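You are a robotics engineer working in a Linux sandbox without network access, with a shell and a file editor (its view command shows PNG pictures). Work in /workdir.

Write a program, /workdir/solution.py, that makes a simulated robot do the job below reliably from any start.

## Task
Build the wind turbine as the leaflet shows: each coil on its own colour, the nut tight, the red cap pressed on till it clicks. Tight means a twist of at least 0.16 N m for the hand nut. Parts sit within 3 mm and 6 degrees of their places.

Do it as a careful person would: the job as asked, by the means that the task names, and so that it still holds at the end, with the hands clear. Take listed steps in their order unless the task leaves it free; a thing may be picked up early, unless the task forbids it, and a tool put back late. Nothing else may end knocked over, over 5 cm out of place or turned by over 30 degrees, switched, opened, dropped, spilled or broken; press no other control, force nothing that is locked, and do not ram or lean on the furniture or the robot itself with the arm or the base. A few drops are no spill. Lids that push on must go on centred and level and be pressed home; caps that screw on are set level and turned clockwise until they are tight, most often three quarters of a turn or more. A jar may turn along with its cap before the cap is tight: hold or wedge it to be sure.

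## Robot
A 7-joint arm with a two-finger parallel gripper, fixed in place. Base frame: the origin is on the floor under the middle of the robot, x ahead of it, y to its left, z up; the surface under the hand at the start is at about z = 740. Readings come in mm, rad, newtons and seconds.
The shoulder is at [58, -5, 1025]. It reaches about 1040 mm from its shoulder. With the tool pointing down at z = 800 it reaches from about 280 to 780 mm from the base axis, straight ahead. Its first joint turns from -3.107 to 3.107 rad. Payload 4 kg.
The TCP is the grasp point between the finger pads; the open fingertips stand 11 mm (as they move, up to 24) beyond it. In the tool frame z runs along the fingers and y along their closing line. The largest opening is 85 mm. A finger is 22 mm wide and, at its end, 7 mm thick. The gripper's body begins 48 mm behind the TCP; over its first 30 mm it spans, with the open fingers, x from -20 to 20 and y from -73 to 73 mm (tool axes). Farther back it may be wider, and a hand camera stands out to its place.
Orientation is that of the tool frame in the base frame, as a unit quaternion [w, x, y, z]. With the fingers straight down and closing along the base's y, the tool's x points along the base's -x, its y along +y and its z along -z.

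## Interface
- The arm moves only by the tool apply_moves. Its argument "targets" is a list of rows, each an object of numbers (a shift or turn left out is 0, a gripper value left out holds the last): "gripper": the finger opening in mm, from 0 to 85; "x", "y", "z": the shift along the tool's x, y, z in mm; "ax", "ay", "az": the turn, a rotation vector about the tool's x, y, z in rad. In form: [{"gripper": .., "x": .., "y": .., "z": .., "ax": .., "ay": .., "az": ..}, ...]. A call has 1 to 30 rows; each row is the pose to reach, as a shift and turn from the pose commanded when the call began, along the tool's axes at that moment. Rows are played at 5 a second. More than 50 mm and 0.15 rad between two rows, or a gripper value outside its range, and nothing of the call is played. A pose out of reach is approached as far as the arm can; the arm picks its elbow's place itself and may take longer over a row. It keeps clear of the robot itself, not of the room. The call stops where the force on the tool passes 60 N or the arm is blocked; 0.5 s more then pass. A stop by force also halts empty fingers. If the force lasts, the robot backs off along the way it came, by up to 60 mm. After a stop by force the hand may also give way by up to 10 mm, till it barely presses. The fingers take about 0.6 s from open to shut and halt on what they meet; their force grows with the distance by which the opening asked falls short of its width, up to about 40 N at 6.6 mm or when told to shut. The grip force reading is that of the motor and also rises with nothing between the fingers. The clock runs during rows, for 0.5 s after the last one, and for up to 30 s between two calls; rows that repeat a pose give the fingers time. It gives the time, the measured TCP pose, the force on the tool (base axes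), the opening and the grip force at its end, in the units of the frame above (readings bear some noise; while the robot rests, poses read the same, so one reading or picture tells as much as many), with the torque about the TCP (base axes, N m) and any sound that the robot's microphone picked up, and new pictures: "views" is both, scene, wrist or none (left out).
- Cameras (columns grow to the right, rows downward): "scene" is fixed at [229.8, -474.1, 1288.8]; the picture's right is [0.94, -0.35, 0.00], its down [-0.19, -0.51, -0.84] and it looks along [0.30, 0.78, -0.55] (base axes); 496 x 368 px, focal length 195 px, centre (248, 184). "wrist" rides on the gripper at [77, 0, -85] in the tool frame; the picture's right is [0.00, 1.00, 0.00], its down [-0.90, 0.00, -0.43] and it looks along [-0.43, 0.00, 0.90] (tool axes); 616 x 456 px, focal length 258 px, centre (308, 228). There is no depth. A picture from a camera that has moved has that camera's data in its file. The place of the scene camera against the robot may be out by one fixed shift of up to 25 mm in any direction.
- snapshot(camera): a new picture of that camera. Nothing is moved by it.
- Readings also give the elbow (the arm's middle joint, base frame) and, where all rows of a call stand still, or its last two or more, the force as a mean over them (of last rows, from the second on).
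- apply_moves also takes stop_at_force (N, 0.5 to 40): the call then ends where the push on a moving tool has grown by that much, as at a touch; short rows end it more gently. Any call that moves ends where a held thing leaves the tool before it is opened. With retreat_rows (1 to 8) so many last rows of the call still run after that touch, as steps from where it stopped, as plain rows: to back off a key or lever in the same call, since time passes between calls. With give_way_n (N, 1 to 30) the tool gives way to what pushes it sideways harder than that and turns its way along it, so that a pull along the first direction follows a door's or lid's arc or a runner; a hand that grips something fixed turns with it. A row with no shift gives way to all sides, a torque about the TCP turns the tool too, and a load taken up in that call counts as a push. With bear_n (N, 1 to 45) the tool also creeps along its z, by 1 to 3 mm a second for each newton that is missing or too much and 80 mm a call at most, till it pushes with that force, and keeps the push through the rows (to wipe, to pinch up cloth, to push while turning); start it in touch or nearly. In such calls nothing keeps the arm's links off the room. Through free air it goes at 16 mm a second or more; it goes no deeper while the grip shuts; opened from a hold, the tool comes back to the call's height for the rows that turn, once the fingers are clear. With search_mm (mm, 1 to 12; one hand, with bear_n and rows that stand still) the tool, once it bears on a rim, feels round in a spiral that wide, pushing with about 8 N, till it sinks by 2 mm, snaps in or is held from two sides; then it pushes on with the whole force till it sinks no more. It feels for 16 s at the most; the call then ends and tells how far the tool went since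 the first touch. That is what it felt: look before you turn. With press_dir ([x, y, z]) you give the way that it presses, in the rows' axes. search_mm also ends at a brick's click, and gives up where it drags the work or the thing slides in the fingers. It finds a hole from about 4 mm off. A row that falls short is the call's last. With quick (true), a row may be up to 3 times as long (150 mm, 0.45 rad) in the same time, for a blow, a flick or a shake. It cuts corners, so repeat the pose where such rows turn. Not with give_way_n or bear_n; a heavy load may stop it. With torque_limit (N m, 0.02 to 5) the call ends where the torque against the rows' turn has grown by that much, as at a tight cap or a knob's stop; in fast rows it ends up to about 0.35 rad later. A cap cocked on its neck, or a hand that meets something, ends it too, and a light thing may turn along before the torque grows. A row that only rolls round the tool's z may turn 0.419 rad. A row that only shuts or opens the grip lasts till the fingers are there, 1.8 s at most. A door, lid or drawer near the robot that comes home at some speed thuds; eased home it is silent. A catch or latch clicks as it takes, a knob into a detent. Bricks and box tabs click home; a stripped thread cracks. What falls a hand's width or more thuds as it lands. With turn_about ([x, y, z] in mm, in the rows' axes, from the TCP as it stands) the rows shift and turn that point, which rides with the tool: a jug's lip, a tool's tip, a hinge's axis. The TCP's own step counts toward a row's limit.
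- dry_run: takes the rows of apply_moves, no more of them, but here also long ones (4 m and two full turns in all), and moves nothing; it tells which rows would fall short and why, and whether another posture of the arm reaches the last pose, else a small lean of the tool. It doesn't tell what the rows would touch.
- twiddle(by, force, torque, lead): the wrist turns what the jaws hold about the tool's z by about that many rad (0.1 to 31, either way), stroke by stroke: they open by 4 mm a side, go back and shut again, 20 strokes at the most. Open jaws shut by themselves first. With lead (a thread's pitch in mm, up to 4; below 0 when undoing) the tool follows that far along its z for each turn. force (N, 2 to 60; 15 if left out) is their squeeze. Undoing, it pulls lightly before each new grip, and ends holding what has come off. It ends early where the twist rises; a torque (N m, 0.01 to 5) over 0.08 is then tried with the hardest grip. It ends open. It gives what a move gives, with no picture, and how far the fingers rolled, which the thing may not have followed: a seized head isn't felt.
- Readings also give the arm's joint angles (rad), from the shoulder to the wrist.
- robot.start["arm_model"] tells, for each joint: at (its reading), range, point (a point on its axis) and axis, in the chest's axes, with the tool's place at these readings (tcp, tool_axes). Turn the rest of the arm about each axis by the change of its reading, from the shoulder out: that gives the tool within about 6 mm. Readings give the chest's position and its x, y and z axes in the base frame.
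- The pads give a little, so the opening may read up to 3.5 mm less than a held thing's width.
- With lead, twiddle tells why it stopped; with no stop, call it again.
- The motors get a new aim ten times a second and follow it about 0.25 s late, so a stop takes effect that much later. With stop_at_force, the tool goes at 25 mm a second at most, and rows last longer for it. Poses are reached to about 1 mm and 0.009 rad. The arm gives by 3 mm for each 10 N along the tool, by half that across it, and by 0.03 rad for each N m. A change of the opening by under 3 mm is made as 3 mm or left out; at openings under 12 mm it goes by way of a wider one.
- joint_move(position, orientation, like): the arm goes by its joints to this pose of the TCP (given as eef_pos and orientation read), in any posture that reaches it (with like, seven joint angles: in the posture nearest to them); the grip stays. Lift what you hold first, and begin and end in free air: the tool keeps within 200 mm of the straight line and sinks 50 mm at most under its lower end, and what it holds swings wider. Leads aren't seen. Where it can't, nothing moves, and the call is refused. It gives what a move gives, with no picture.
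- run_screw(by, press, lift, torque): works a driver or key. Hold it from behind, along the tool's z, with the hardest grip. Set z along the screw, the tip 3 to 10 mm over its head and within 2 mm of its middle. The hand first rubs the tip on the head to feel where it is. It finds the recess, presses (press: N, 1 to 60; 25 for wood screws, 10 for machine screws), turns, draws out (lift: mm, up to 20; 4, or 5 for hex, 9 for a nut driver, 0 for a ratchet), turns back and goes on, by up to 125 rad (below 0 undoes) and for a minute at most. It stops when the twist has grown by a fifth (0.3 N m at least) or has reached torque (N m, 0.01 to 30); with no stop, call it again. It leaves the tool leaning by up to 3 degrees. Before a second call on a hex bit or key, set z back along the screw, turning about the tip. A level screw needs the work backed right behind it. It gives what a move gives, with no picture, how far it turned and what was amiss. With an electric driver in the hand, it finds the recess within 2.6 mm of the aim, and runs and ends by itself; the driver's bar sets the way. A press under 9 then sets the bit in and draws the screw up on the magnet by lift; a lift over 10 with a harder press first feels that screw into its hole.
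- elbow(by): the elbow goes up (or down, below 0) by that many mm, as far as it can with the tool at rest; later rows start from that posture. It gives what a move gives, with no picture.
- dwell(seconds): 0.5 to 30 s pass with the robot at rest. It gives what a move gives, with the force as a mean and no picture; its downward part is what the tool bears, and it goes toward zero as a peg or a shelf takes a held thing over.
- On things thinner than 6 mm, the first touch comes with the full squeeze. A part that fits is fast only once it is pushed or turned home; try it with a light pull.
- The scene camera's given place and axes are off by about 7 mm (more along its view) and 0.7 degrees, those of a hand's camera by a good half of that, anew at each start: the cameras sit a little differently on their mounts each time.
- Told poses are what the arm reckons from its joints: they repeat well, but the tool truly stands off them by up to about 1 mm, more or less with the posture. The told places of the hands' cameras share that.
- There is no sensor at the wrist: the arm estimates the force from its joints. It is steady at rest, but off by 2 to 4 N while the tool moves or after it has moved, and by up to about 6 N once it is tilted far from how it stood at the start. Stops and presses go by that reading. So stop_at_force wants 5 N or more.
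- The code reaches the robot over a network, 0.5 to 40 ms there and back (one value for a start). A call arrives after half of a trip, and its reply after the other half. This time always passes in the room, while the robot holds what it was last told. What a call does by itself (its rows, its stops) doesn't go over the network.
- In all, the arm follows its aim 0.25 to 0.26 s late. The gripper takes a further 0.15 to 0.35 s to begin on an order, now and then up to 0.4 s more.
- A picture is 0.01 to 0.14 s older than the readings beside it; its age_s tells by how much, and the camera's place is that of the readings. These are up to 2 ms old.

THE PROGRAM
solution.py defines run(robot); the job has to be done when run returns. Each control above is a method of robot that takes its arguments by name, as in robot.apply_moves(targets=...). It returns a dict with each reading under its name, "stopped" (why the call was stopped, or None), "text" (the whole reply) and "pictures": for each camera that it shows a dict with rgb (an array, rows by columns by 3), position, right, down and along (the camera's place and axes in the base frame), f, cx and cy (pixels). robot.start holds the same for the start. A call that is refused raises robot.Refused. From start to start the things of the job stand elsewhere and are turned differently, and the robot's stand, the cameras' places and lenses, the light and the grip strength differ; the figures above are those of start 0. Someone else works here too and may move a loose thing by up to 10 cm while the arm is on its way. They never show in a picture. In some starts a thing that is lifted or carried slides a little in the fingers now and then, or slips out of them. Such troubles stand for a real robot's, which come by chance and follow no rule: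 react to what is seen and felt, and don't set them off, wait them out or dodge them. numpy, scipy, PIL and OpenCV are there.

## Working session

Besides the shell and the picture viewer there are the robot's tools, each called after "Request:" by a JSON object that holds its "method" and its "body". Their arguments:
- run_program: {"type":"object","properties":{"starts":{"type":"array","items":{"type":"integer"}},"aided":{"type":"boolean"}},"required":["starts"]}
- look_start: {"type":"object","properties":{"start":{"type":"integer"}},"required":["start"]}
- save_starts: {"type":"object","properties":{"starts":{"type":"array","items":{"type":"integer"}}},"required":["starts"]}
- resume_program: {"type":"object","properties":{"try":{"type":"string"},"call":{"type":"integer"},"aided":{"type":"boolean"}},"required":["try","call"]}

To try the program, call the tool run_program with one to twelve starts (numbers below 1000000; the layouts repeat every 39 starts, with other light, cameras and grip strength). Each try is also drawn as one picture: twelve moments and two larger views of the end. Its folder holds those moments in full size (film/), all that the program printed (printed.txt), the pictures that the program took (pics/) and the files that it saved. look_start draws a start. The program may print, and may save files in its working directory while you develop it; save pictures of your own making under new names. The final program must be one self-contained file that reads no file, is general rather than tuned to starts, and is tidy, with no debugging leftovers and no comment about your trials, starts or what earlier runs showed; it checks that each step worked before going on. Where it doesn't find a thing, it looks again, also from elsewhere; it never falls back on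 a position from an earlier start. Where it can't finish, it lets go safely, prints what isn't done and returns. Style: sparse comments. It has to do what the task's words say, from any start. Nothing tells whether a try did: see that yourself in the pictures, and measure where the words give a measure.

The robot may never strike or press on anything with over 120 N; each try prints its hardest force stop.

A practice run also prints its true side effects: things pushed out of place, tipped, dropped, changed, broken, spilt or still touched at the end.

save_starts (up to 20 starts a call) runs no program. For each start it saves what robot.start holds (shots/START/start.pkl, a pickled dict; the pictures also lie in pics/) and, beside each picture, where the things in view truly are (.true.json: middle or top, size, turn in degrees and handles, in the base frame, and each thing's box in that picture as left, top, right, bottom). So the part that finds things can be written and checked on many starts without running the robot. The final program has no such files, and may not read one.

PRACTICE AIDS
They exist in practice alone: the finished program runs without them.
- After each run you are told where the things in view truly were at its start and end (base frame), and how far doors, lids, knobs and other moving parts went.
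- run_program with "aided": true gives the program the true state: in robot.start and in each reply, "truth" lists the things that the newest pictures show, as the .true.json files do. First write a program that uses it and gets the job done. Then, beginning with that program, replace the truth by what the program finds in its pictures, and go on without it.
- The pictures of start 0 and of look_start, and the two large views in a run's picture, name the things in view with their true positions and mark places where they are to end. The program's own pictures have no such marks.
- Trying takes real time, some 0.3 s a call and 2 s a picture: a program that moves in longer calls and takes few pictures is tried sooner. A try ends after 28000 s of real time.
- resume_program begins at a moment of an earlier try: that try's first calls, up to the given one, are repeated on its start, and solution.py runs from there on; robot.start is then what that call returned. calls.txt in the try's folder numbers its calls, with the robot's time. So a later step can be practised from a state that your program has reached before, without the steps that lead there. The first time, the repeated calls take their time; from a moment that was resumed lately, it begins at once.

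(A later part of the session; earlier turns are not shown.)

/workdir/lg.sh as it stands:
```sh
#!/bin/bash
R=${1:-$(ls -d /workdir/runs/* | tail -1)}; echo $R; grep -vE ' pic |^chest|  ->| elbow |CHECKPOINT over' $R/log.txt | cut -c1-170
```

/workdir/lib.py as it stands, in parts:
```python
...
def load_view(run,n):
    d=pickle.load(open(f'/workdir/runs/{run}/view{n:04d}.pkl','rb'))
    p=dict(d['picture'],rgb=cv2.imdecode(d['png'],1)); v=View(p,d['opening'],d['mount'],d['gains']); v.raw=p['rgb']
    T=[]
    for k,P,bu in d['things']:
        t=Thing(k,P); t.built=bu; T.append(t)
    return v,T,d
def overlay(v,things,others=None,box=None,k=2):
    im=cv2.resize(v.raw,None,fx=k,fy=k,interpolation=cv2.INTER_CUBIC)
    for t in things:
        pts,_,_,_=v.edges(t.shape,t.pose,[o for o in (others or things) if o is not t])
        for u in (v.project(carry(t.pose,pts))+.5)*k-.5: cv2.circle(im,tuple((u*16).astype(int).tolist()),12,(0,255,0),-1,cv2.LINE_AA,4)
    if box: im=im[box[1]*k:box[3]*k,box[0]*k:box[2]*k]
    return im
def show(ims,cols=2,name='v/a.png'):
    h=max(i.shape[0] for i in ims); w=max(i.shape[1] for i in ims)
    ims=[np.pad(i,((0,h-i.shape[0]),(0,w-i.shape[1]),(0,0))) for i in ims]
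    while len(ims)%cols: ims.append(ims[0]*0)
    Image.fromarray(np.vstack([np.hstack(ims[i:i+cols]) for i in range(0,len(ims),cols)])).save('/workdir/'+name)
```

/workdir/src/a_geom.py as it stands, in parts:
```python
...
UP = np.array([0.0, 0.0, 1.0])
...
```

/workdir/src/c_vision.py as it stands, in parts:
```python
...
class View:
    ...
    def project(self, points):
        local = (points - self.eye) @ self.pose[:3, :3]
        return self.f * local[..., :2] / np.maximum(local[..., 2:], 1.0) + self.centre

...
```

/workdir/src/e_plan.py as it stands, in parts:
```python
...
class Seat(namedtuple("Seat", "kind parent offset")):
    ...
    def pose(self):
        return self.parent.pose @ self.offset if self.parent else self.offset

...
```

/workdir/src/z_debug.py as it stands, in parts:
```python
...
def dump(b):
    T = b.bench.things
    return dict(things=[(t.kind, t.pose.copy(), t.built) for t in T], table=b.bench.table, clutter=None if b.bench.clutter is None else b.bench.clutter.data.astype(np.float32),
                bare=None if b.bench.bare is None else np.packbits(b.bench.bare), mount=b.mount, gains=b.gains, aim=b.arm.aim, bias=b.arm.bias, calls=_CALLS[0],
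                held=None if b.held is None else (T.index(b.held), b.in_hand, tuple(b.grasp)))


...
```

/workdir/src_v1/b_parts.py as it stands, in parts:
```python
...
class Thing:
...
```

View /workdir/v/a.png

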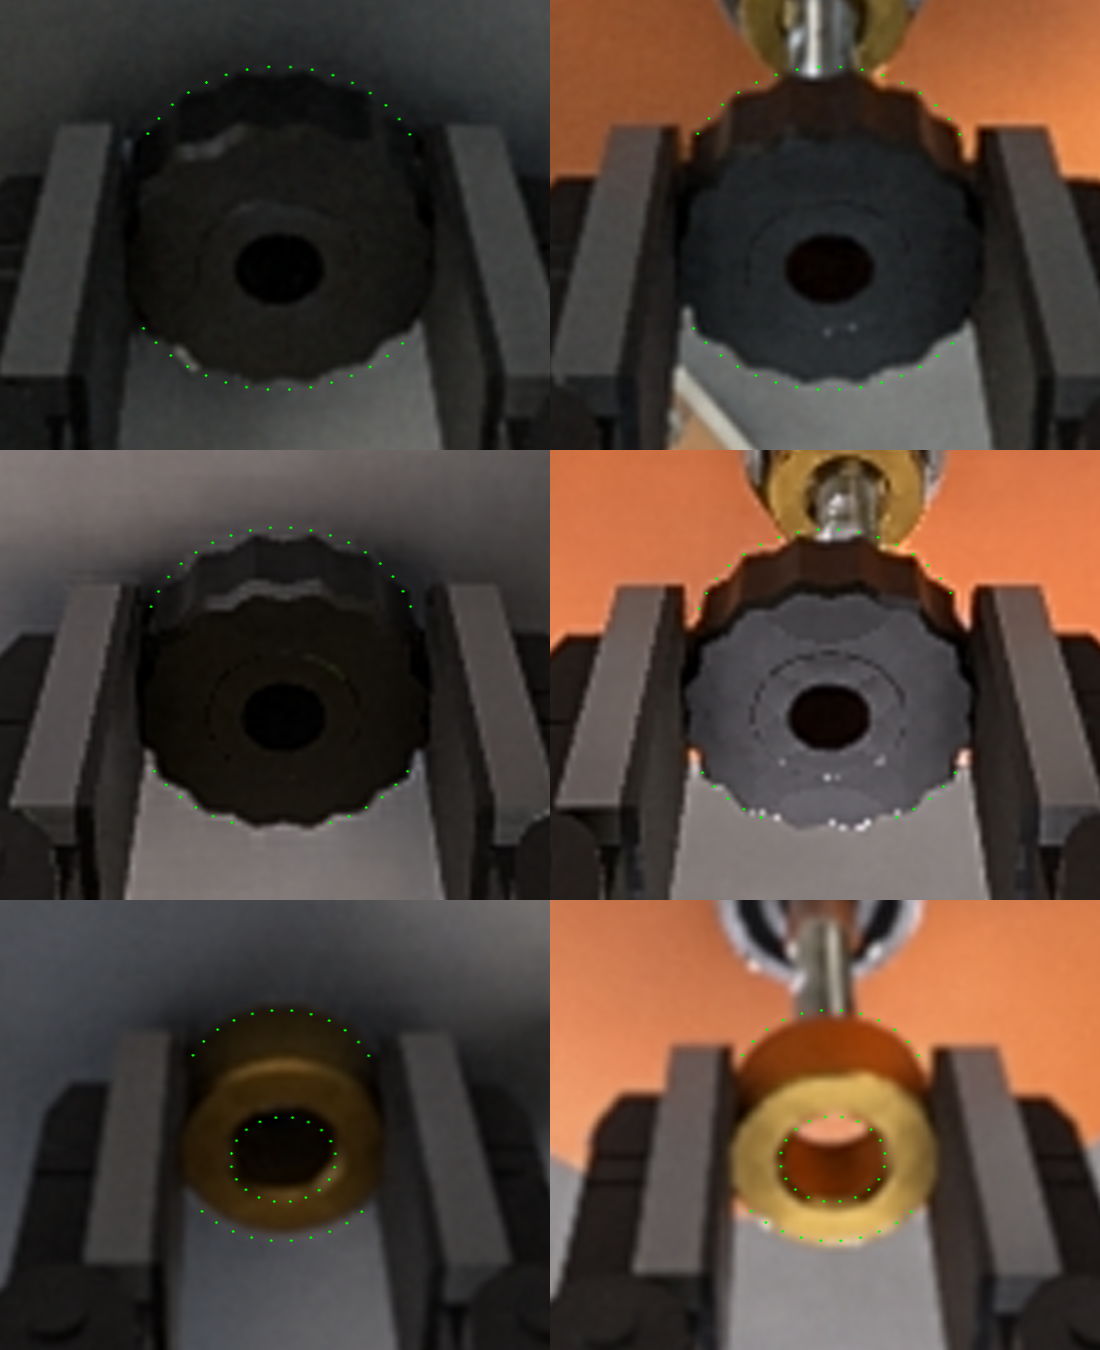

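```bash
cd /workdir; f(){ ./lg.sh runs/$1 | grep -vE "found|travel|CHECKPOINT|sight" | awk -v a=$2 -v b=$3 '{n=substr($1,2)+0; if(n>=a&&n<=b)print}' | cut -c1-135 | sed 's/stopped in row/row/; s/the force on the tool changed.*/force/'; echo; }; f 017_start6 312 342; f 017_start14 318 380; f 017_start12 336 420
```

```text
[312 642s 1962r]    grip 25.2 34.5 [-1.5  2.   1.4]
[313 642s 1965r]    taken [0.59, 0.16, -0.21, -0.15, -0.0, -0.21] 0.97 131
[317 657s 2020r]    hold [-0.09, -0.06, 0.05, -0.03, 0.01, 0.02] 0.88 0.88 131 25.2 
[317 657s 2020r]    track pegged disc [-1.41, 0.44, 0.04, 0.0, 0.0, 0.0] 0.79 19
[319 659s 2029r]    track pegged disc [-1.68, 0.69, -0.1, 0.0, 0.0, 0.14] 0.25 45
[322 662s 2055r] SHORT row 6: force
[322 662s 2055r]    down 68.03 [-1.8  2.1  1.3] [-0.08, 0.32, 68.03, -0.03, 0.02, -0.24]
[323 663s 2072r]    hold [0.03, -0.11, -0.06, 0.01, 0.4, 0.03] 0.89 0.89 131 25.2 
[325 665s 2091r]    hold [0.02, -0.07, -0.11, -0.05, 0.37, -0.0] 0.87 0.87 131 25.2 
[325 665s 2091r]    track pegged disc [-1.54, 0.53, 0.09, 0.0, 0.0, -0.0] 0.67 19
[327 669s 2165r] SHORT row 10: force
[327 669s 2165r]    down 42.08 [-4.2  1.9  1.5] [-0.19, 0.24, 42.1, -0.07, 0.19, 0.35]
[328 670s 2181r]    hold [0.14, -0.13, -0.17, 0.1, 0.85, 0.07] 0.82 0.82 131 25.2 
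[330 672s 2239r]    hold [0.15, -0.12, -0.17, 0.11, 0.84, 0.07] 0.87 0.87 131 25.2 
[330 672s 2239r]    track pegged disc [-1.58, 0.49, 0.19, 0.0, 0.0, -0.0] 0.99 17
[332 676s 2343r] SHORT row 7: force
[333 680s 2469r] SHORT row 6: it sank and bears again, or is held from two sides; the commanded pose is now the measured one
[333 680s 2469r]    bear 8 {'search_mm': 3.5} [684.97  34.13 948.82] [-0.8  0.9  3.7] topped in row 6: it sank and bears again, or is h
[335 682s 2506r]    down 0.97 [-0.5  0.9  2.5] [-2.12, 0.22, -0.21, -0.72, -2.69, -0.19]
[336 682s 2526r]    hold [0.43, -0.07, -0.41, 0.34, 2.66, 0.06] 0.54 0.76 131 25.2 SLID
[339 687s 2569r]    placed cover disc [-1.41, -0.19, 0.17, 0.0, 0.0, -0.31] 0.81 116
[339 687s 2569r] plan bearing None 13.8

[319 660s 1942r]    grip 26.0 26.1 [-1.6 -0.3  2.4]
[320 661s 1946r]    taken [-0.53, -0.09, -0.49, 0.05, -0.0, 0.07] 0.96 129
[323 672s 1981r]    hold [-0.15, -0.07, 0.02, 0.06, -0.15, 0.05] 0.79 0.8 130 26.0 
[323 672s 1981r]    track pegged disc [-0.33, -1.06, -0.09, 0.0, 0.0, 0.04] 1.0 20
[325 675s 1990r]    track pegged disc [-0.91, 0.57, -0.3, 0.0, 0.0, -0.66] 0.71 35
[328 680s 2057r] SHORT row 12: force
[328 680s 2057r]    down 40.2 [ 0.9 -1.6 -2.4] [0.49, -1.61, 40.16, -0.3, -0.0, -0.04]
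[329 680s 2073r]    hold [-0.22, -0.06, 0.05, 0.08, -0.44, 0.01] 0.75 0.75 129 26.0 
[331 683s 2132r]    hold [-0.19, -0.06, 0.02, 0.09, -0.17, 0.05] 0.85 0.85 130 26.0 
[331 683s 2132r]    track pegged disc [0.69, -1.54, -0.14, 0.0, 0.0, 0.0] 1.0 18
[333 686s 2222r] SHORT row 6: force
[333 686s 2222r]    down 42.05 [-0.6 -3.2 -3.3] [0.28, -0.92, 42.02, -0.15, -0.22, -0.51]
[334 686s 2242r]    hold [-0.58, -0.08, 0.28, 0.13, -1.64, 0.01] 0.76 0.56 129 26.0 
[336 689s 2322r]    hold [-0.51, -0.06, 0.22, 0.14, -1.38, 0.05] 0.8 0.61 129 26.0 
[336 689s 2322r]    track pegged disc [0.74, -1.6, -0.03, 0.0, 0.0, -0.0] 0.94 18
[338 692s 2445r] SHORT row 7: force
[339 713s 3160r]    bear 8 {'search_mm': 3.5} [634.32 108.89 946.66] [ 6.1 -5.5  8.6] .0002, 1.0]]
[341 714s 3201r]    down -0.91 [ 7.  -5.8  4.3] [-0.89, -1.67, -1.17, -0.72, -0.97, 1.18]
[342 715s 3217r]    hold [-0.25, -0.12, -0.72, 0.19, 0.63, -0.32] 0.63 0.75 129 26.0 
[345 720s 3287r]    placed cover disc [-1.19, -0.37, -0.02, 0.0, 0.0, 0.47] 0.7 111
[345 720s 3287r] plan bearing None 12.0
[351 734s 3313r]    grip 29.6 22.6 [0.7 0.6 0.2]
[352 735s 3316r]    taken [0.14, -0.07, 0.07, -0.0, 0.0, 0.0] 0.95 56
[355 742s 3335r]    hold [-0.06, 0.01, 0.17, 0.05, 0.2, -0.03] 0.95 0.95 56 29.6 
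[355 742s 3336r]    track cover disc [0.25, -2.31, 0.37, 0.0, 0.0, 0.8] 0.98 94
[357 746s 3366r]    down -0.41 [-1.4  0.6  1.2] [0.48, 0.12, -0.42, 0.21, 0.22, 0.08]
[358 747s 3383r]    hold [-0.06, 0.02, 0.14, 0.04, 0.08, -0.02] 0.76 0.76 56 29.6 
[361 751s 3403r]    placed bearing [0.32, -0.08, -0.14, 0.0, 0.0, 0.0] 1.0 43
[361 751s 3403r] plan bush None inf
[361 751s 3407r] plan bush (0, -18, 35, -35, -48, -60) inf
[361 751s 3408r] plan cap (0, -18, 35, -35, -48, -60) 4.8
[367 766s 3433r]    grip 22.0 24.0 [ 0.3 -0.1 -0.3]
[368 767s 3436r]    taken [0.37, -0.04, 0.11, -0.0, 0.0, -0.0] 0.5 21
[372 773s 3455r]    hold [-2.86, 0.03, 6.02, 0.01, 6.67, -0.01] 0.56 0.92 25 22.0 SLID
[374 776s 3464r]    down -0.61 [-0.4  0.   0.9] [0.65, 0.05, -0.6, -0.1, 0.11, -0.04]
[375 777s 3467r]    hold [0.17, 0.0, -0.16, 0.0, 0.06, -0.0] 0.86 0.85 25 22.0 
[378 781s 3473r]    placed cap [0.24, -0.03, -0.33, 0.0, 0.0, 0.0] 0.98 44
[378 781s 3473r] plan bush None inf
[378 781s 3478r] plan bush (0, -18, 35, -35, -48, -60) inf
[378 781s 3479r] TROUBLE there is no way to bring a bush to its place

[339 693s 2129r]    grip 30.4 22.0 [0.3 2.2 2.1]
[340 694s 2132r]    taken [0.71, 0.11, 0.26, 0.0, 0.0, -0.0] 0.34 31
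[343 701s 2155r]    hold [0.01, -0.03, 1.31, 0.0, 1.0, -0.0] 0.64 0.64 32 30.4 SLID
[343 701s 2155r]    track cover disc [0.42, 0.06, -0.06, 0.0, 0.0, 0.07] 1.0 73
[345 703s 2183r] SHORT row 6: force
[345 703s 2183r]    down 26.13 [0.  1.9 1.8] [0.28, 0.39, 26.13, -0.08, 0.02, 0.18]
[346 704s 2201r]    hold [-0.36, -0.0, 0.53, 0.01, 0.79, 0.0] 0.71 0.76 32 30.4 
[348 706s 2214r]    hold [-0.36, 0.01, 0.54, 0.0, 0.8, 0.0] 0.75 0.68 32 30.4 
[348 706s 2214r]    track cover disc [-0.19, 0.0, 0.12, 0.0, 0.0, -0.0] 1.0 68
[350 708s 2240r] SHORT row 5: force
[350 708s 2240r]    down 25.91 [0.4 1.2 2.1] [-0.28, 0.18, 25.91, -0.06, -0.0, -0.29]
[351 709s 2258r]    hold [-0.4, -0.01, 0.55, 0.01, 0.86, 0.0] 0.73 0.7 32 30.4 
[353 711s 2274r]    hold [-0.42, 0.01, 0.58, 0.0, 0.89, -0.0] 0.77 0.69 32 30.4 
[353 711s 2274r]    track cover disc [-0.12, -0.06, 0.05, 0.0, 0.0, -0.0] 1.0 67
[355 714s 2297r] SHORT row 5: force
[356 720s 2448r] SHORT row 6: it sank and bears again, or is held from two sides; the commanded pose is now the measured one
[356 720s 2448r]    bear 8 {'search_mm': 3.5} [590.69  98.93 994.17] [-1.7  1.5  2.1] topped in row 6: it sank and bears again, or is h
[358 722s 2502r] SHORT row 3: force
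[358 722s 2502r]    down 7.54 [-0.9  1.3  1.5] [0.79, -2.72, 7.54, 0.75, 0.33, 0.19]
[359 723s 2523r]    hold [0.44, -0.05, 0.05, -0.0, -0.39, 0.0] 0.62 0.65 32 30.4 
[360 729s 2705r]    roll 4.09 True 4.1 [591.44 100.75 993.48] [ 0.4  3.2 -0.6] [-0.04, 0.14, -0.03] 30.4
[360 729s 2705r]    left 6.7224719037239336
[361 735s 2730r]    roll -5.41 True -5.42 [590.54  98.75 993.48] [-1.2  1.3  1.5] [-0.21, -0.01, -0.18] 40.4
[362 746s 2967r]    roll 5.41 True 5.41 [590.94 100.25 992.38] [-0.5  4.   0.4] [-0.09, 0.04, -0.11] 31.2
[362 746s 2967r]    left 5.6455664018089795
[363 752s 2988r]    roll -5.41 True -5.42 [590.34  99.15 992.88] [0.5 1.5 0. ] [-0.38, 0.23, -0.06] 40.4
[364 758s 3136r]    roll 5.41 True 5.42 [590.64  99.95 991.58] [1.  4.1 1.3] [-0.11, -0.05, -0.02] 31.2
[364 758s 3136r]    left 4.5681469182938885
[365 764s 3156r]    roll -5.41 True -5.42 [590.84  98.95 991.48] [-0.3  0.9 -0.6] [-0.16, 0.1, -0.08] 40.4
[366 770s 3306r]    roll 5.41 True 5.42 [590.54 100.05 990.18] [-1.6  3.2  1.3] [-0.11, -0.04, -0.16] 30.4
[366 770s 3306r]    left 3.49079465235536
[367 776s 3329r]    roll -5.41 True -5.41 [590.84  98.95 989.78] [-0.1  1.1  0.2] [-0.45, 0.0, -0.24] 40.4
[368 782s 3471r] SHORT row 11: the torque grew by the amount asked; the commanded pose is now the measured one
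[368 782s 3471r]    roll 5.41 False 3.15 [590.14 100.05 988.98] [-0.7  1.9  1.1] [-0.13, 0.11, -0.08] 31.2
[368 782s 3471r]    left 2.864160484515696
[369 784s 3502r]    roll -0.6 True -0.6 [590.14  99.85 989.08] [-0.8  2.   1.5] [-0.52, 0.09, 0.0] 31.2
[370 787s 3517r]    roll -2.55 True -2.55 [590.34  99.65 988.98] [-0.4  2.6  0.1] [-0.52, -0.12, -0.05] 40.0
[371 794s 3684r]    roll 5.41 True 5.41 [590.14  99.75 987.58] [-0.7  1.8  1.2] [-0.48, 0.14, -0.2] 30.8
[371 794s 3684r]    left 1.9065155881051
[372 800s 3713r]    roll -5.41 True -5.42 [590.44  99.25 987.88] [-1.1  3.6  1.9] [-0.6, -0.17, 0.04] 40.4
[373 806s 3851r]    roll 5.41 True 5.41 [590.14  99.75 986.58] [0.4 2.2 0.9] [-0.72, 0.3, -0.19] 31.2
[373 806s 3851r]    left 0.830462363052848
[374 812s 3871r]    roll -5.41 True -5.41 [590.14  99.25 986.98] [0.5 1.4 0. ] [-0.47, 0.19, -0.15] 40.0
[375 819s 4050r] SHORT row 13: the torque grew by the amount asked; the commanded pose is now the measured one
[375 819s 4050r]    roll 5.41 False 3.78 [590.34 100.15 985.88] [0.3 2.5 1.4] [-0.35, 0.04, -0.27] 30.4
[375 819s 4050r]    left 0.07875362559302912
[376 830s 4230r] SHORT the twist at the wrist rose to the torque asked for
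[376 830s 4230r] ingers rolled: 0.017 | strokes: 2 | stopped: the twist at the wrist rose to the torque asked for [-0.31, 0.04, -0.11]
[379 834s 4237r]    placed nut [0.48, -0.42, 0.2, 0.0, 0.0, -0.0] 0.6 53
[379 834s 4237r] plan cap None inf
[379 834s 4239r] plan cap (0, -18, 35, -35, -48, -60) 11.4
[385 847s 4263r]    grip 21.6 20.5 [0.4 2.  2.8]
[386 847s 4265r]    taken [0.42, -0.12, 0.19, -0.0, 0.0, 0.0] 0.52 17
[389 853s 4285r]    hold [-0.02, -0.09, 0.2, -0.01, -0.25, -0.0] 0.75 0.74 16 21.6 
[391 856s 4293r]    down -0.34 [-0.2  1.8  3.8] [0.16, 0.18, -0.34, 0.05, 0.07, 0.24]
[392 856s 4296r]    hold [0.02, -0.08, 0.1, -0.01, -0.09, -0.0] 0.55 0.59 17 21.6 
[395 860s 4305r]    placed cap [0.36, 0.5, -0.13, 0.0, 0.0, 0.0] 1.0 35
[395 860s 4305r] plan cap None 4.5
[402 870s 4325r]    grip 21.6 19.9 [0.9 2.7 0.7]
[403 871s 4328r]    taken [-0.22, -0.28, -0.0, -0.0, -0.0, -0.0] 0.53 19
[406 876s 4347r]    hold [-0.18, 0.02, 0.5, 0.01, -0.28, -0.0] 0.62 0.71 20 21.6 
[406 876s 4347r]    track cover disc [0.29, -1.04, 0.1, 0.0, 0.0, -0.05] 0.99 83
[408 879s 4381r]    down 1.98 [-0.9  1.3  6.9] [0.4, -0.04, 1.98, 0.19, -0.14, 0.25]
[409 880s 4403r]    hold [0.17, -0.07, 0.14, -0.01, -0.07, 0.0] 0.56 0.58 19 21.6 
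[410 882s 4445r]    bear 18 {} [ 590.52  100.35 1003.25] [-1.4  0.6 17.1] .0001, 1.0]]
[415 889s 4514r] SHORT row 6: force
[416 891s 4546r] HEARD snap
[416 891s 4546r]    bear 45 {} [ 590.52  100.15 1021.95] [-7.9 -1.  43.6] .0002, 1.0]] | heard: snap
```

```bash
cd /workdir; f(){ ./lg.sh runs/$1 | grep -vE "found|travel|CHECKPOINT|sight" | awk -v a=$2 -v b=$3 '{n=substr($1,2)+0; if(n>=a&&n<=b)print}' | cut -c1-135 | sed 's/stopped in row/row/; s/the force on the tool changed.*/force/'; echo; }; f 017_start8 455 560;  f 017_start8 56 68; f 017_start8 120 131
```

```text
[456 923s 2948r]    grip 30.8 25.8 [0.5 1.9 1.8]
[457 924s 2951r]    taken [0.81, -0.12, 0.22, -0.0, 0.0, -0.0] 0.33 32
[461 932s 2971r]    hold [0.33, 0.13, 1.21, 0.01, 0.74, 0.0] 0.67 0.71 33 30.8 SLID
[461 932s 2971r]    track cover disc [-0.43, 0.16, 0.48, 0.0, 0.0, 0.46] 1.0 71
[463 936s 3039r] SHORT row 13: force
[463 936s 3039r]    down 7.85 [1.4 1.9 3.8] [-0.32, 1.0, 7.85, 0.03, -0.09, -0.02]
[464 937s 3057r]    hold [0.19, 0.06, 0.44, 0.01, -0.11, -0.0] 0.79 0.71 33 30.8 
[465 940s 3139r]    roll 1.1 True 1.1 [670.27 174.63 994.52] [-0.7  3.1  3.1] [-0.13, 0.13, 0.01] 30.8
[465 940s 3139r]    left 7.686072905041872
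[466 946s 3161r]    roll -5.41 True -5.42 [670.57 173.43 994.72] [1.2 1.9 1.7] [-0.2, 0.24, 0.04] 39.5
[467 952s 3303r]    roll 5.41 True 5.41 [670.47 175.03 993.32] [-2.1  2.2  2.3] [-0.27, -0.31, 0.19] 31.2
[467 952s 3303r]    left 6.609052529002422
[468 959s 3327r]    roll -5.41 True -5.42 [670.67 173.63 993.72] [0.7 2.1 0.9] [-0.38, 0.18, -0.1] 40.5
[469 968s 3535r]    roll 5.41 True 5.41 [670.47 175.03 992.52] [1.3 4.5 1.4] [-0.19, 0.35, -0.11] 30.8
[469 968s 3535r]    left 5.53198090893599
[470 974s 3557r]    roll -5.41 True -5.42 [670.37 173.63 991.42] [-0.1  0.9  0.8] [-0.1, -0.07, -0.08] 40.1
[471 983s 3758r]    roll 5.41 True 5.42 [669.97 174.73 990.92] [-3.1  2.   3.2] [-0.24, 0.07, -0.13] 30.4
[471 983s 3758r]    left 4.454447545416075
[472 989s 3778r]    roll -5.41 True -5.41 [670.27 173.93 991.72] [0.7 0.7 0.1] [-0.03, 0.2, -0.06] 39.5
[473 995s 3932r]    roll 5.41 True 5.41 [670.47 175.03 990.32] [1.1 5.2 3. ] [-0.22, 0.05, -0.02] 31.2
[473 995s 3932r]    left 3.377510551335225
[474 1002s 3956r]    roll -5.41 True -5.41 [670.47 173.53 990.22] [ 2.3 -0.1  1. ] [-0.04, 0.35, -0.13] 40.5
[475 1012s 4224r]    roll 5.41 True 5.41 [670.37 175.03 988.62] [-1.5  4.   0.9] [-0.16, -0.01, -0.08] 30.8
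[475 1012s 4224r]    left 2.3006076633639605
[476 1018s 4242r]    roll -5.41 True -5.42 [670.67 173.53 988.62] [ 0.1  0.8 -0.3] [-0.19, 0.02, -0.04] 40.1
[477 1026s 4439r]    roll 5.41 True 5.42 [670.67 175.23 987.82] [-0.7  2.3 -0.3] [-0.04, -0.2, -0.18] 30.4
[477 1026s 4439r]    left 1.2225473620130387
[478 1032s 4466r]    roll -5.41 True -5.42 [670.47 173.53 988.02] [ 1.9  0.5 -0.1] [-0.04, 0.34, -0.04] 40.9
[479 1037s 4569r] SHORT row 14: the torque grew by the amount asked; the commanded pose is now the measured one
[479 1037s 4569r]    roll 5.41 False 4.3 [670.07 173.93 986.92] [0.3 4.6 0.7] [-0.26, 0.15, -0.5] 30.4
[479 1037s 4569r]    left 0.3672002769571705
[480 1049s 4707r] SHORT the twist at the wrist rose to the torque asked for
[480 1049s 4707r] ingers rolled: 0.035 | strokes: 2 | stopped: the twist at the wrist rose to the torque asked for [-0.06, -0.01, -0.08
[483 1052s 4714r]    placed nut [-0.75, 0.42, 0.51, 0.0, 0.0, 0.0] 0.72 57
[483 1052s 4714r] plan cap None 11.2
[489 1062s 4735r]    grip 22.0 26.3 [-0.2  1.1  2.3]
[490 1063s 4738r]    taken [1.36, 0.19, 0.19, 0.0, -0.0, 0.0] 0.51 21
[493 1070s 4758r]    hold [0.34, 0.04, 0.33, 0.01, -0.17, 0.0] 0.71 0.65 21 22.0 
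[493 1070s 4758r]    track cover disc [-0.22, 0.2, 0.17, 0.0, 0.0, -0.01] 1.0 71
[495 1073s 4786r] SHORT row 6: force
[495 1073s 4786r]    down 10.35 [1.3 0.4 1.2] [-0.78, -0.28, 10.35, -0.21, -0.27, -0.17]
[496 1073s 4800r]    hold [5.08, 0.02, -6.98, -0.0, 6.65, 0.01] 0.57 0.78 18 22.0 SLID
[498 1075s 4806r]    hold [0.05, 0.03, 0.0, 0.01, -0.12, -0.0] 0.72 0.67 18 22.0 
[499 1076s 4808r] TROUBLE the cap has tilted in the fingers
[501 1081s 4824r]    hold [-0.17, 0.02, -0.05, 0.0, -0.07, -0.0] 0.56 0.63 18 22.0 
[503 1084s 4834r] SHORT row 8: force
[503 1084s 4834r]    down 7.04 [ 0.5 -0.4  1.1] [-0.2, 1.68, 7.05, 0.24, 0.39, 0.06]
[504 1084s 4836r]    hold [-5.37, 0.04, 8.79, 0.02, -6.85, -0.05] 0.56 0.94 19 22.0 SLID
[507 1088s 4845r]    placed cap [1.19, 3.36, 0.39, 0.0, 0.0, 0.0] 0.61 44
[507 1088s 4845r] TROUBLE the cap is not in its place
[524 1120s 4901r]    track cover disc [0.39, -0.41, -0.1, 0.0, 0.0, -0.48] 0.77 232
[524 1120s 4906r] SURVEY missing {}
[524 1120s 4906r] plan cap None 8.3
[530 1136s 4933r]    grip 22.0 25.7 [1.  1.7 3. ]
[531 1137s 4935r]    taken [0.87, 0.28, 0.19, 0.0, 0.0, -0.0] 0.55 21
[534 1143s 4953r]    hold [0.02, 0.03, 0.37, 0.01, -0.26, 0.0] 0.62 0.6 21 22.0 
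[534 1143s 4953r]    track cover disc [0.02, 0.39, 0.27, 0.0, 0.0, 0.27] 1.0 78
[536 1146s 4984r]    down 3.1 [-2.8 -1.9  7.5] [-0.47, -0.34, 3.1, -0.09, -0.23, -0.23]
[537 1147s 5003r]    hold [0.29, 0.02, 0.17, 0.0, -0.08, 0.0] 0.57 0.56 21 22.0 
[538 1148s 5048r]    bear 18 {} [ 670.05  174.3  1005.9 ] [-4.1 -2.4 17.4] .0002, 1.0]]
[543 1156s 5109r] SHORT row 8: force
[544 1158s 5150r] HEARD snap
[544 1158s 5150r]    bear 45 {} [ 670.85  174.2  1019.7 ] [-4.9 -1.6 41. ] 003, 1.0]] | heard: snap
[549 1163s 5209r]    placed cap [-0.85, -0.01, -0.08, 0.0, 0.0, 0.0] 0.69 42
[550 1166s 5214r] rss MB 342 cpu 165

[57 151s 348r]    grip 35.5 26.1 [1.1 1.3 0.9]
[58 152s 350r]    taken [0.55, 0.28, 0.11, -0.0, 0.0, -0.0] 0.75 45
[61 158s 369r]    hold [0.24, 0.04, 0.26, 0.02, 0.12, -0.0] 0.82 0.76 45 35.5 
[61 158s 369r]    track base [-0.07, 0.29, -0.14, 0.0, 0.0, -0.03] 1.0 97
[63 162s 379r] SHORT row 8: force
[63 162s 379r]    down -0.22 [0.1 0.1 1.9] [-1.42, 0.64, -0.22, -0.12, 0.01, 0.13]
[64 163s 383r]    hold [0.15, 0.05, 0.12, 0.0, -0.07, -0.0] 0.93 0.91 45 35.5 
[67 166s 392r]    placed yellow coil [0.71, 0.1, -0.2, 0.0, 0.0, 0.0] 0.94 55
[67 166s 393r] plan blue coil None 11.8

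[122 276s 643r]    grip 22.0 25.6 [-0.1  0.1  2.8]
[123 276s 646r]    taken [0.38, 0.3, 0.06, 0.0, -0.0, -0.0] 0.63 42
[127 282s 662r]    hold [-2.43, -0.03, 2.22, -0.03, -6.75, 0.0] 0.62 0.78 42 22.0 SLID
[129 285s 669r]    down -0.39 [0.5 0.3 2. ] [0.13, 0.29, -0.39, -0.13, 0.08, -0.12]
[130 286s 672r]    hold [-0.11, 0.04, 0.1, -0.0, 0.47, -0.0] 0.87 0.88 43 22.0 
```

```bash
cd /workdir
cat > t0.py <<'E'
from lib import *
v,T,d=load_view('017_start12',340)
for t in d['truth']: print(t)
v,T,d=load_view('017_start12',343)
for t in d['truth']: print(t)
E
python3 t0.py | cut -c1-250; ls runs/017_start12 | head -8; du -sh runs; df -h . | tail -1
```

```text
{'name': 'turbine base', 'centre': [597.0, 100.0, 864.0], 'size': [170.0, 184.0, 247.0], 'yaw': -90.0, 'tilt': 0, 'foot_top_z': [740.0, 987.0]}
{'name': 'red coil', 'centre': [562.0, 149.0, 766.0], 'size': [36.0, 36.0, 16.0], 'yaw': -12.0, 'tilt': 0, 'foot_top_z': [758.0, 774.0]}
{'name': 'yellow coil', 'centre': [646.0, 100.0, 766.0], 'size': [36.0, 36.0, 16.0], 'yaw': -16.0, 'tilt': 0, 'foot_top_z': [758.0, 774.0]}
{'name': 'blue coil', 'centre': [562.0, 51.0, 766.0], 'size': [36.0, 36.0, 16.0], 'yaw': 133.0, 'tilt': 0, 'foot_top_z': [758.0, 774.0]}
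{'name': 'red coil', 'centre': [618.0, 51.0, 766.0], 'size': [36.0, 36.0, 16.0], 'yaw': 149.0, 'tilt': 0, 'foot_top_z': [758.0, 774.0]}
{'name': 'yellow coil', 'centre': [534.0, 100.0, 766.0], 'size': [36.0, 36.0, 16.0], 'yaw': -104.0, 'tilt': 0, 'foot_top_z': [758.0, 774.0]}
{'name': 'blue coil', 'centre': [617.0, 149.0, 766.0], 'size': [36.0, 36.0, 16.0], 'yaw': 9.0, 'tilt': 0, 'foot_top_z': [758.0, 774.0]}
{'name': 'ball bearing', 'centre': [590.0, 100.0, 942.0], 'size': [30.0, 30.0, 12.0], 'yaw': 72.0, 'tilt': 0, 'foot_top_z': [936.0, 948.0]}
{'name': 'magnet disc', 'centre': [589.0, 100.0, 793.0], 'size': [169.0, 169.0, 26.0], 'yaw': -90.0, 'tilt': 0, 'foot_top_z': [780.0, 806.0]}
{'name': 'wind scoop', 'centre': [542.0, 115.0, 823.0], 'size': [67.0, 36.0, 70.0], 'yaw': 151.0, 'tilt': 0, 'foot_top_z': [788.0, 858.0]}
{'name': 'wind scoop', 'centre': [553.0, 66.0, 888.0], 'size': [67.0, 36.0, 70.0], 'yaw': -150.0, 'tilt': 0, 'foot_top_z': [853.0, 923.0]}
{'name': 'wind scoop', 'centre': [601.0, 51.0, 823.0], 'size': [67.0, 36.0, 70.0], 'yaw': -90.0, 'tilt': 0, 'foot_top_z': [788.0, 858.0]}
{'name': 'wind scoop', 'centre': [638.0, 85.0, 888.0], 'size': [67.0, 36.0, 70.0], 'yaw': -30.0, 'tilt': 0, 'foot_top_z': [853.0, 923.0]}
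{'name': 'wind scoop', 'centre': [627.0, 134.0, 823.0], 'size': [67.0, 36.0, 70.0], 'yaw': 30.0, 'tilt': 0, 'foot_top_z': [788.0, 858.0]}
{'name': 'wind scoop', 'centre': [579.0, 150.0, 888.0], 'size': [67.0, 36.0, 70.0], 'yaw': 90.0, 'tilt': 0, 'foot_top_z': [853.0, 923.0]}
{'name': 'pegged disc', 'centre': [590.0, 100.0, 859.0], 'size': [169.0, 169.0, 23.0], 'yaw': 150.0, 'tilt': 0, 'foot_top_z': [848.0, 871.0]}
{'name': 'turbine base', 'centre': [597.0, 100.0, 864.0], 'size': [170.0, 184.0, 247.0], 'yaw': -90.0, 'tilt': 0, 'foot_top_z': [740.0, 987.0]}
{'name': 'red coil', 'centre': [562.0, 149.0, 766.0], 'size': [36.0, 36.0, 16.0], 'yaw': -12.0, 'tilt': 0, 'foot_top_z': [758.0, 774.0]}
{'name': 'yellow coil', 'centre': [646.0, 100.0, 766.0], 'size': [36.0, 36.0, 16.0], 'yaw': -16.0, 'tilt': 0, 'foot_top_z': [758.0, 774.0]}
{'name': 'blue coil', 'centre': [562.0, 51.0, 766.0], 'size': [36.0, 36.0, 16.0], 'yaw': 133.0, 'tilt': 0, 'foot_top_z': [758.0, 774.0]}
{'name': 'red coil', 'centre': [618.0, 51.0, 766.0], 'size': [36.0, 36.0, 16.0], 'yaw': 149.0, 'tilt': 0, 'foot_top_z': [758.0, 774.0]}
{'name': 'yellow coil', 'centre': [534.0, 100.0, 766.0], 'size': [36.0, 36.0, 16.0], 'yaw': -104.0, 'tilt': 0, 'foot_top_z': [758.0, 774.0]}
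{'name': 'blue coil', 'centre': [617.0, 149.0, 766.0], 'size': [36.0, 36.0, 16.0], 'yaw': 9.0, 'tilt': 0, 'foot_top_z': [758.0, 774.0]}
{'name': 'ball bearing', 'centre': [590.0, 100.0, 942.0], 'size': [30.0, 30.0, 12.0], 'yaw': 72.0, 'tilt': 0, 'foot_top_z': [936.0, 948.0]}
{'name': 'magnet disc', 'centre': [589.0, 100.0, 793.0], 'size': [169.0, 169.0, 26.0], 'yaw': -90.0, 'tilt': 0, 'foot_top_z': [780.0, 806.0]}
{'name': 'wind scoop', 'centre': [542.0, 115.0, 823.0], 'size': [67.0, 36.0, 70.0], 'yaw': 151.0, 'tilt': 0, 'foot_top_z': [788.0, 858.0]}
{'name': 'wind scoop', 'centre': [553.0, 66.0, 888.0], 'size': [67.0, 36.0, 70.0], 'yaw': -150.0, 'tilt': 0, 'foot_top_z': [853.0, 923.0]}
{'name': 'wind scoop', 'centre': [601.0, 51.0, 823.0], 'size': [67.0, 36.0, 70.0], 'yaw': -90.0, 'tilt': 0, 'foot_top_z': [788.0, 858.0]}
{'name': 'wind scoop', 'centre': [638.0, 85.0, 888.0], 'size': [67.0, 36.0, 70.0], 'yaw': -30.0, 'tilt': 0, 'foot_top_z': [853.0, 923.0]}
{'name': 'wind scoop', 'centre': [627.0, 134.0, 823.0], 'size': [67.0, 36.0, 70.0], 'yaw': 30.0, 'tilt': 0, 'foot_top_z': [788.0, 858.0]}
{'name': 'wind scoop', 'centre': [579.0, 150.0, 888.0], 'size': [67.0, 36.0, 70.0], 'yaw': 90.0, 'tilt': 0, 'foot_top_z': [853.0, 923.0]}
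{'name': 'pegged disc', 'centre': [590.0, 100.0, 859.0], 'size': [169.0, 169.0, 23.0], 'yaw': 150.0, 'tilt': 0, 'foot_top_z': [848.0, 871.0]}
calls.txt
film
film.png
first.pkl
log.txt
pics
printed.txt
replies.txt
1.3G	runs
/dev/vda        252G  2.7G   79G   4% /
```

```bash
cd /workdir; cat > t0.py <<'E'
from lib import *
import re
kind=sys.argv[1]
ims=[]
for run in ('017_start5','017_start8','017_start12','016_start0','016_start10','016_start11','016_start7','017_start6','017_start14'):
    av=sorted(int(f[-8:-4]) for f in glob.glob(f'runs/{run}/view*.pkl'))
    got=[]
    for n in av:
        d=pickle.load(open(f'runs/{run}/view{n:04d}.pkl','rb'))
        if d['held'] and d['things'][d['held'][0]][0]==kind: got.append(n)
    if not got: continue
    i=av.index(got[0]); print(run,got)
    v0,T,d=load_view(run,got[0]); h=T[d['held'][0]]; P=h.pose.copy(); inh=d['held'][1]
    for n in (av[i-1],got[0],av[i+1],av[i+2]):
        v,T,d=load_view(run,n)
        t=Thing(kind,P if n<got[0] else v.tool@inh)
        u=v.project(t.at+UP*7).astype(int); r=42
        ims.append(overlay(v,[t],box=(u[0]-r,u[1]-r,u[0]+r,u[1]+r),k=4))
show(ims,cols=4)
E
python3 t0.py nut
```

```text
017_start5 [519, 522, 525, 528, 556, 560, 563, 566, 595, 598, 601, 604]
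017_start8 [407, 410, 413, 416, 457, 461, 464]
017_start12 [340, 343, 346, 348, 351, 353, 359]
```

View /workdir/v/a.png

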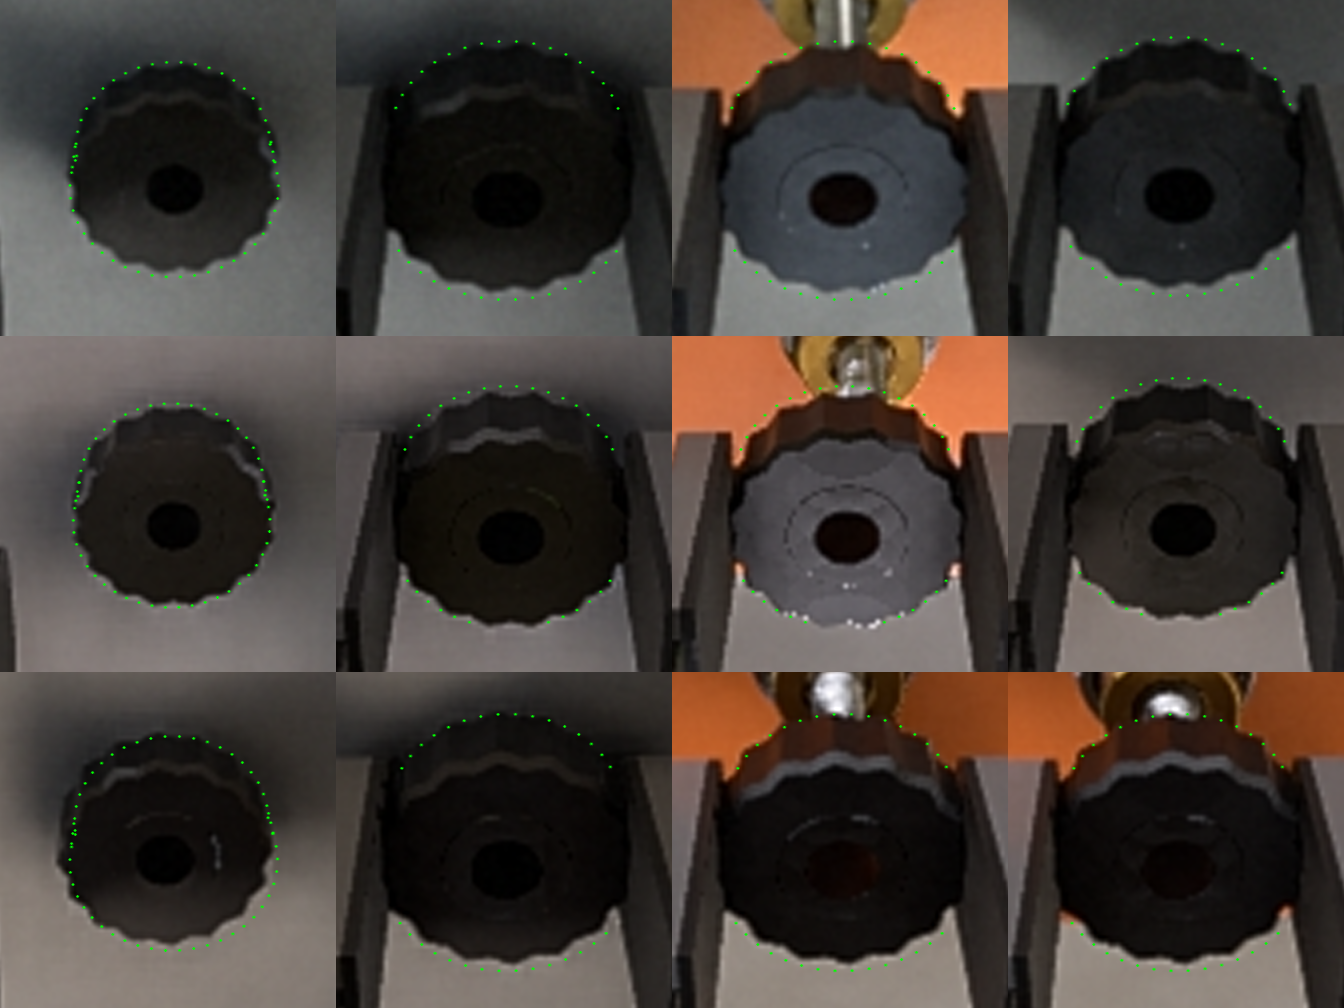

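```bash
cd /workdir; cat > t3.py <<'E'
from lib import *
import pickle
out=[]
for rd in sorted(glob.glob('runs/01[3-9]*')):
    run=rd[5:]
    av=sorted(int(f[-8:-4]) for f in glob.glob(f'runs/{run}/view*.pkl'))
    prev=None; seq=None
    for i,n in enumerate(av):
        d=pickle.load(open(f'runs/{run}/view{n:04d}.pkl','rb'))
        k=d['things'][d['held'][0]][0] if d.get('held') else None
        if k and prev!=k: seq=[run,k,av[i-2:i],[]]; out.append(seq)
        if k: seq[3].append(n)
        prev=k
pickle.dump(out,open('seqs.pkl','wb'))
from collections import Counter
print(Counter(s[1] for s in out))
for s in out:
    if s[1] in('nut','bush','cap'): print(s)
E
python3 t3.py; python3 t0.py bush; cp v/a.png v/b.png; python3 t0.py cap
```

```text
Counter({'scoop': 47, 'blue coil': 25, 'yellow coil': 24, 'red coil': 23, 'bearing': 16, 'magnet disc': 12, 'nut': 9, 'bush': 7, 'pegged disc': 6, 'cover disc': 6, 'cap': 6})
['013_start3', 'bush', [320, 322], [325, 330]]
['013_start3', 'nut', [337, 339], [342, 345, 348]]
['014_start3', 'nut', [], [348]]
['015_start3', 'nut', [], [347, 365, 367]]
['015_start3', 'cap', [373, 375], [378, 381]]
['017_start12', 'bush', [319, 321], [324, 327, 330]]
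['017_start12', 'nut', [335, 337], [340, 343, 346, 348, 351, 353, 359]]
['017_start12', 'cap', [381, 383], [386, 389, 392]]
['017_start12', 'cap', [398, 400], [403, 406, 409]]
['017_start14', 'cap', [363, 365], [368, 372, 375]]
['017_start5', 'bush', [498, 500], [503, 506, 509]]
['017_start5', 'nut', [514, 516], [519, 522, 525, 528]]
['017_start5', 'nut', [551, 553], [556, 560, 563, 566]]
['017_start5', 'nut', [590, 592], [595, 598, 601, 604]]
['017_start6', 'bush', [358, 360], [363, 366, 369, 372]]
['017_start6', 'bush', [396, 398], [401, 404, 407, 410]]
['017_start8', 'bush', [118, 120], [123, 127, 130]]
['017_start8', 'bush', [386, 388], [391, 394, 397]]
['017_start8', 'nut', [402, 404], [407, 410, 413, 416]]
['017_start8', 'nut', [452, 454], [457, 461, 464]]
['017_start8', 'cap', [485, 487], [490, 493, 496, 498, 501, 504]]
['017_start8', 'cap', [526, 528], [531, 534, 537]]
017_start5 [503, 506, 509]
017_start8 [123, 127, 130, 391, 394, 397]
017_start12 [324, 327, 330]
017_start6 [363, 366, 369, 372, 401, 404, 407, 410]
017_start8 [490, 493, 496, 498, 501, 504, 531, 534, 537]
017_start12 [386, 389, 392, 403, 406, 409]
017_start14 [368, 372, 375]
```

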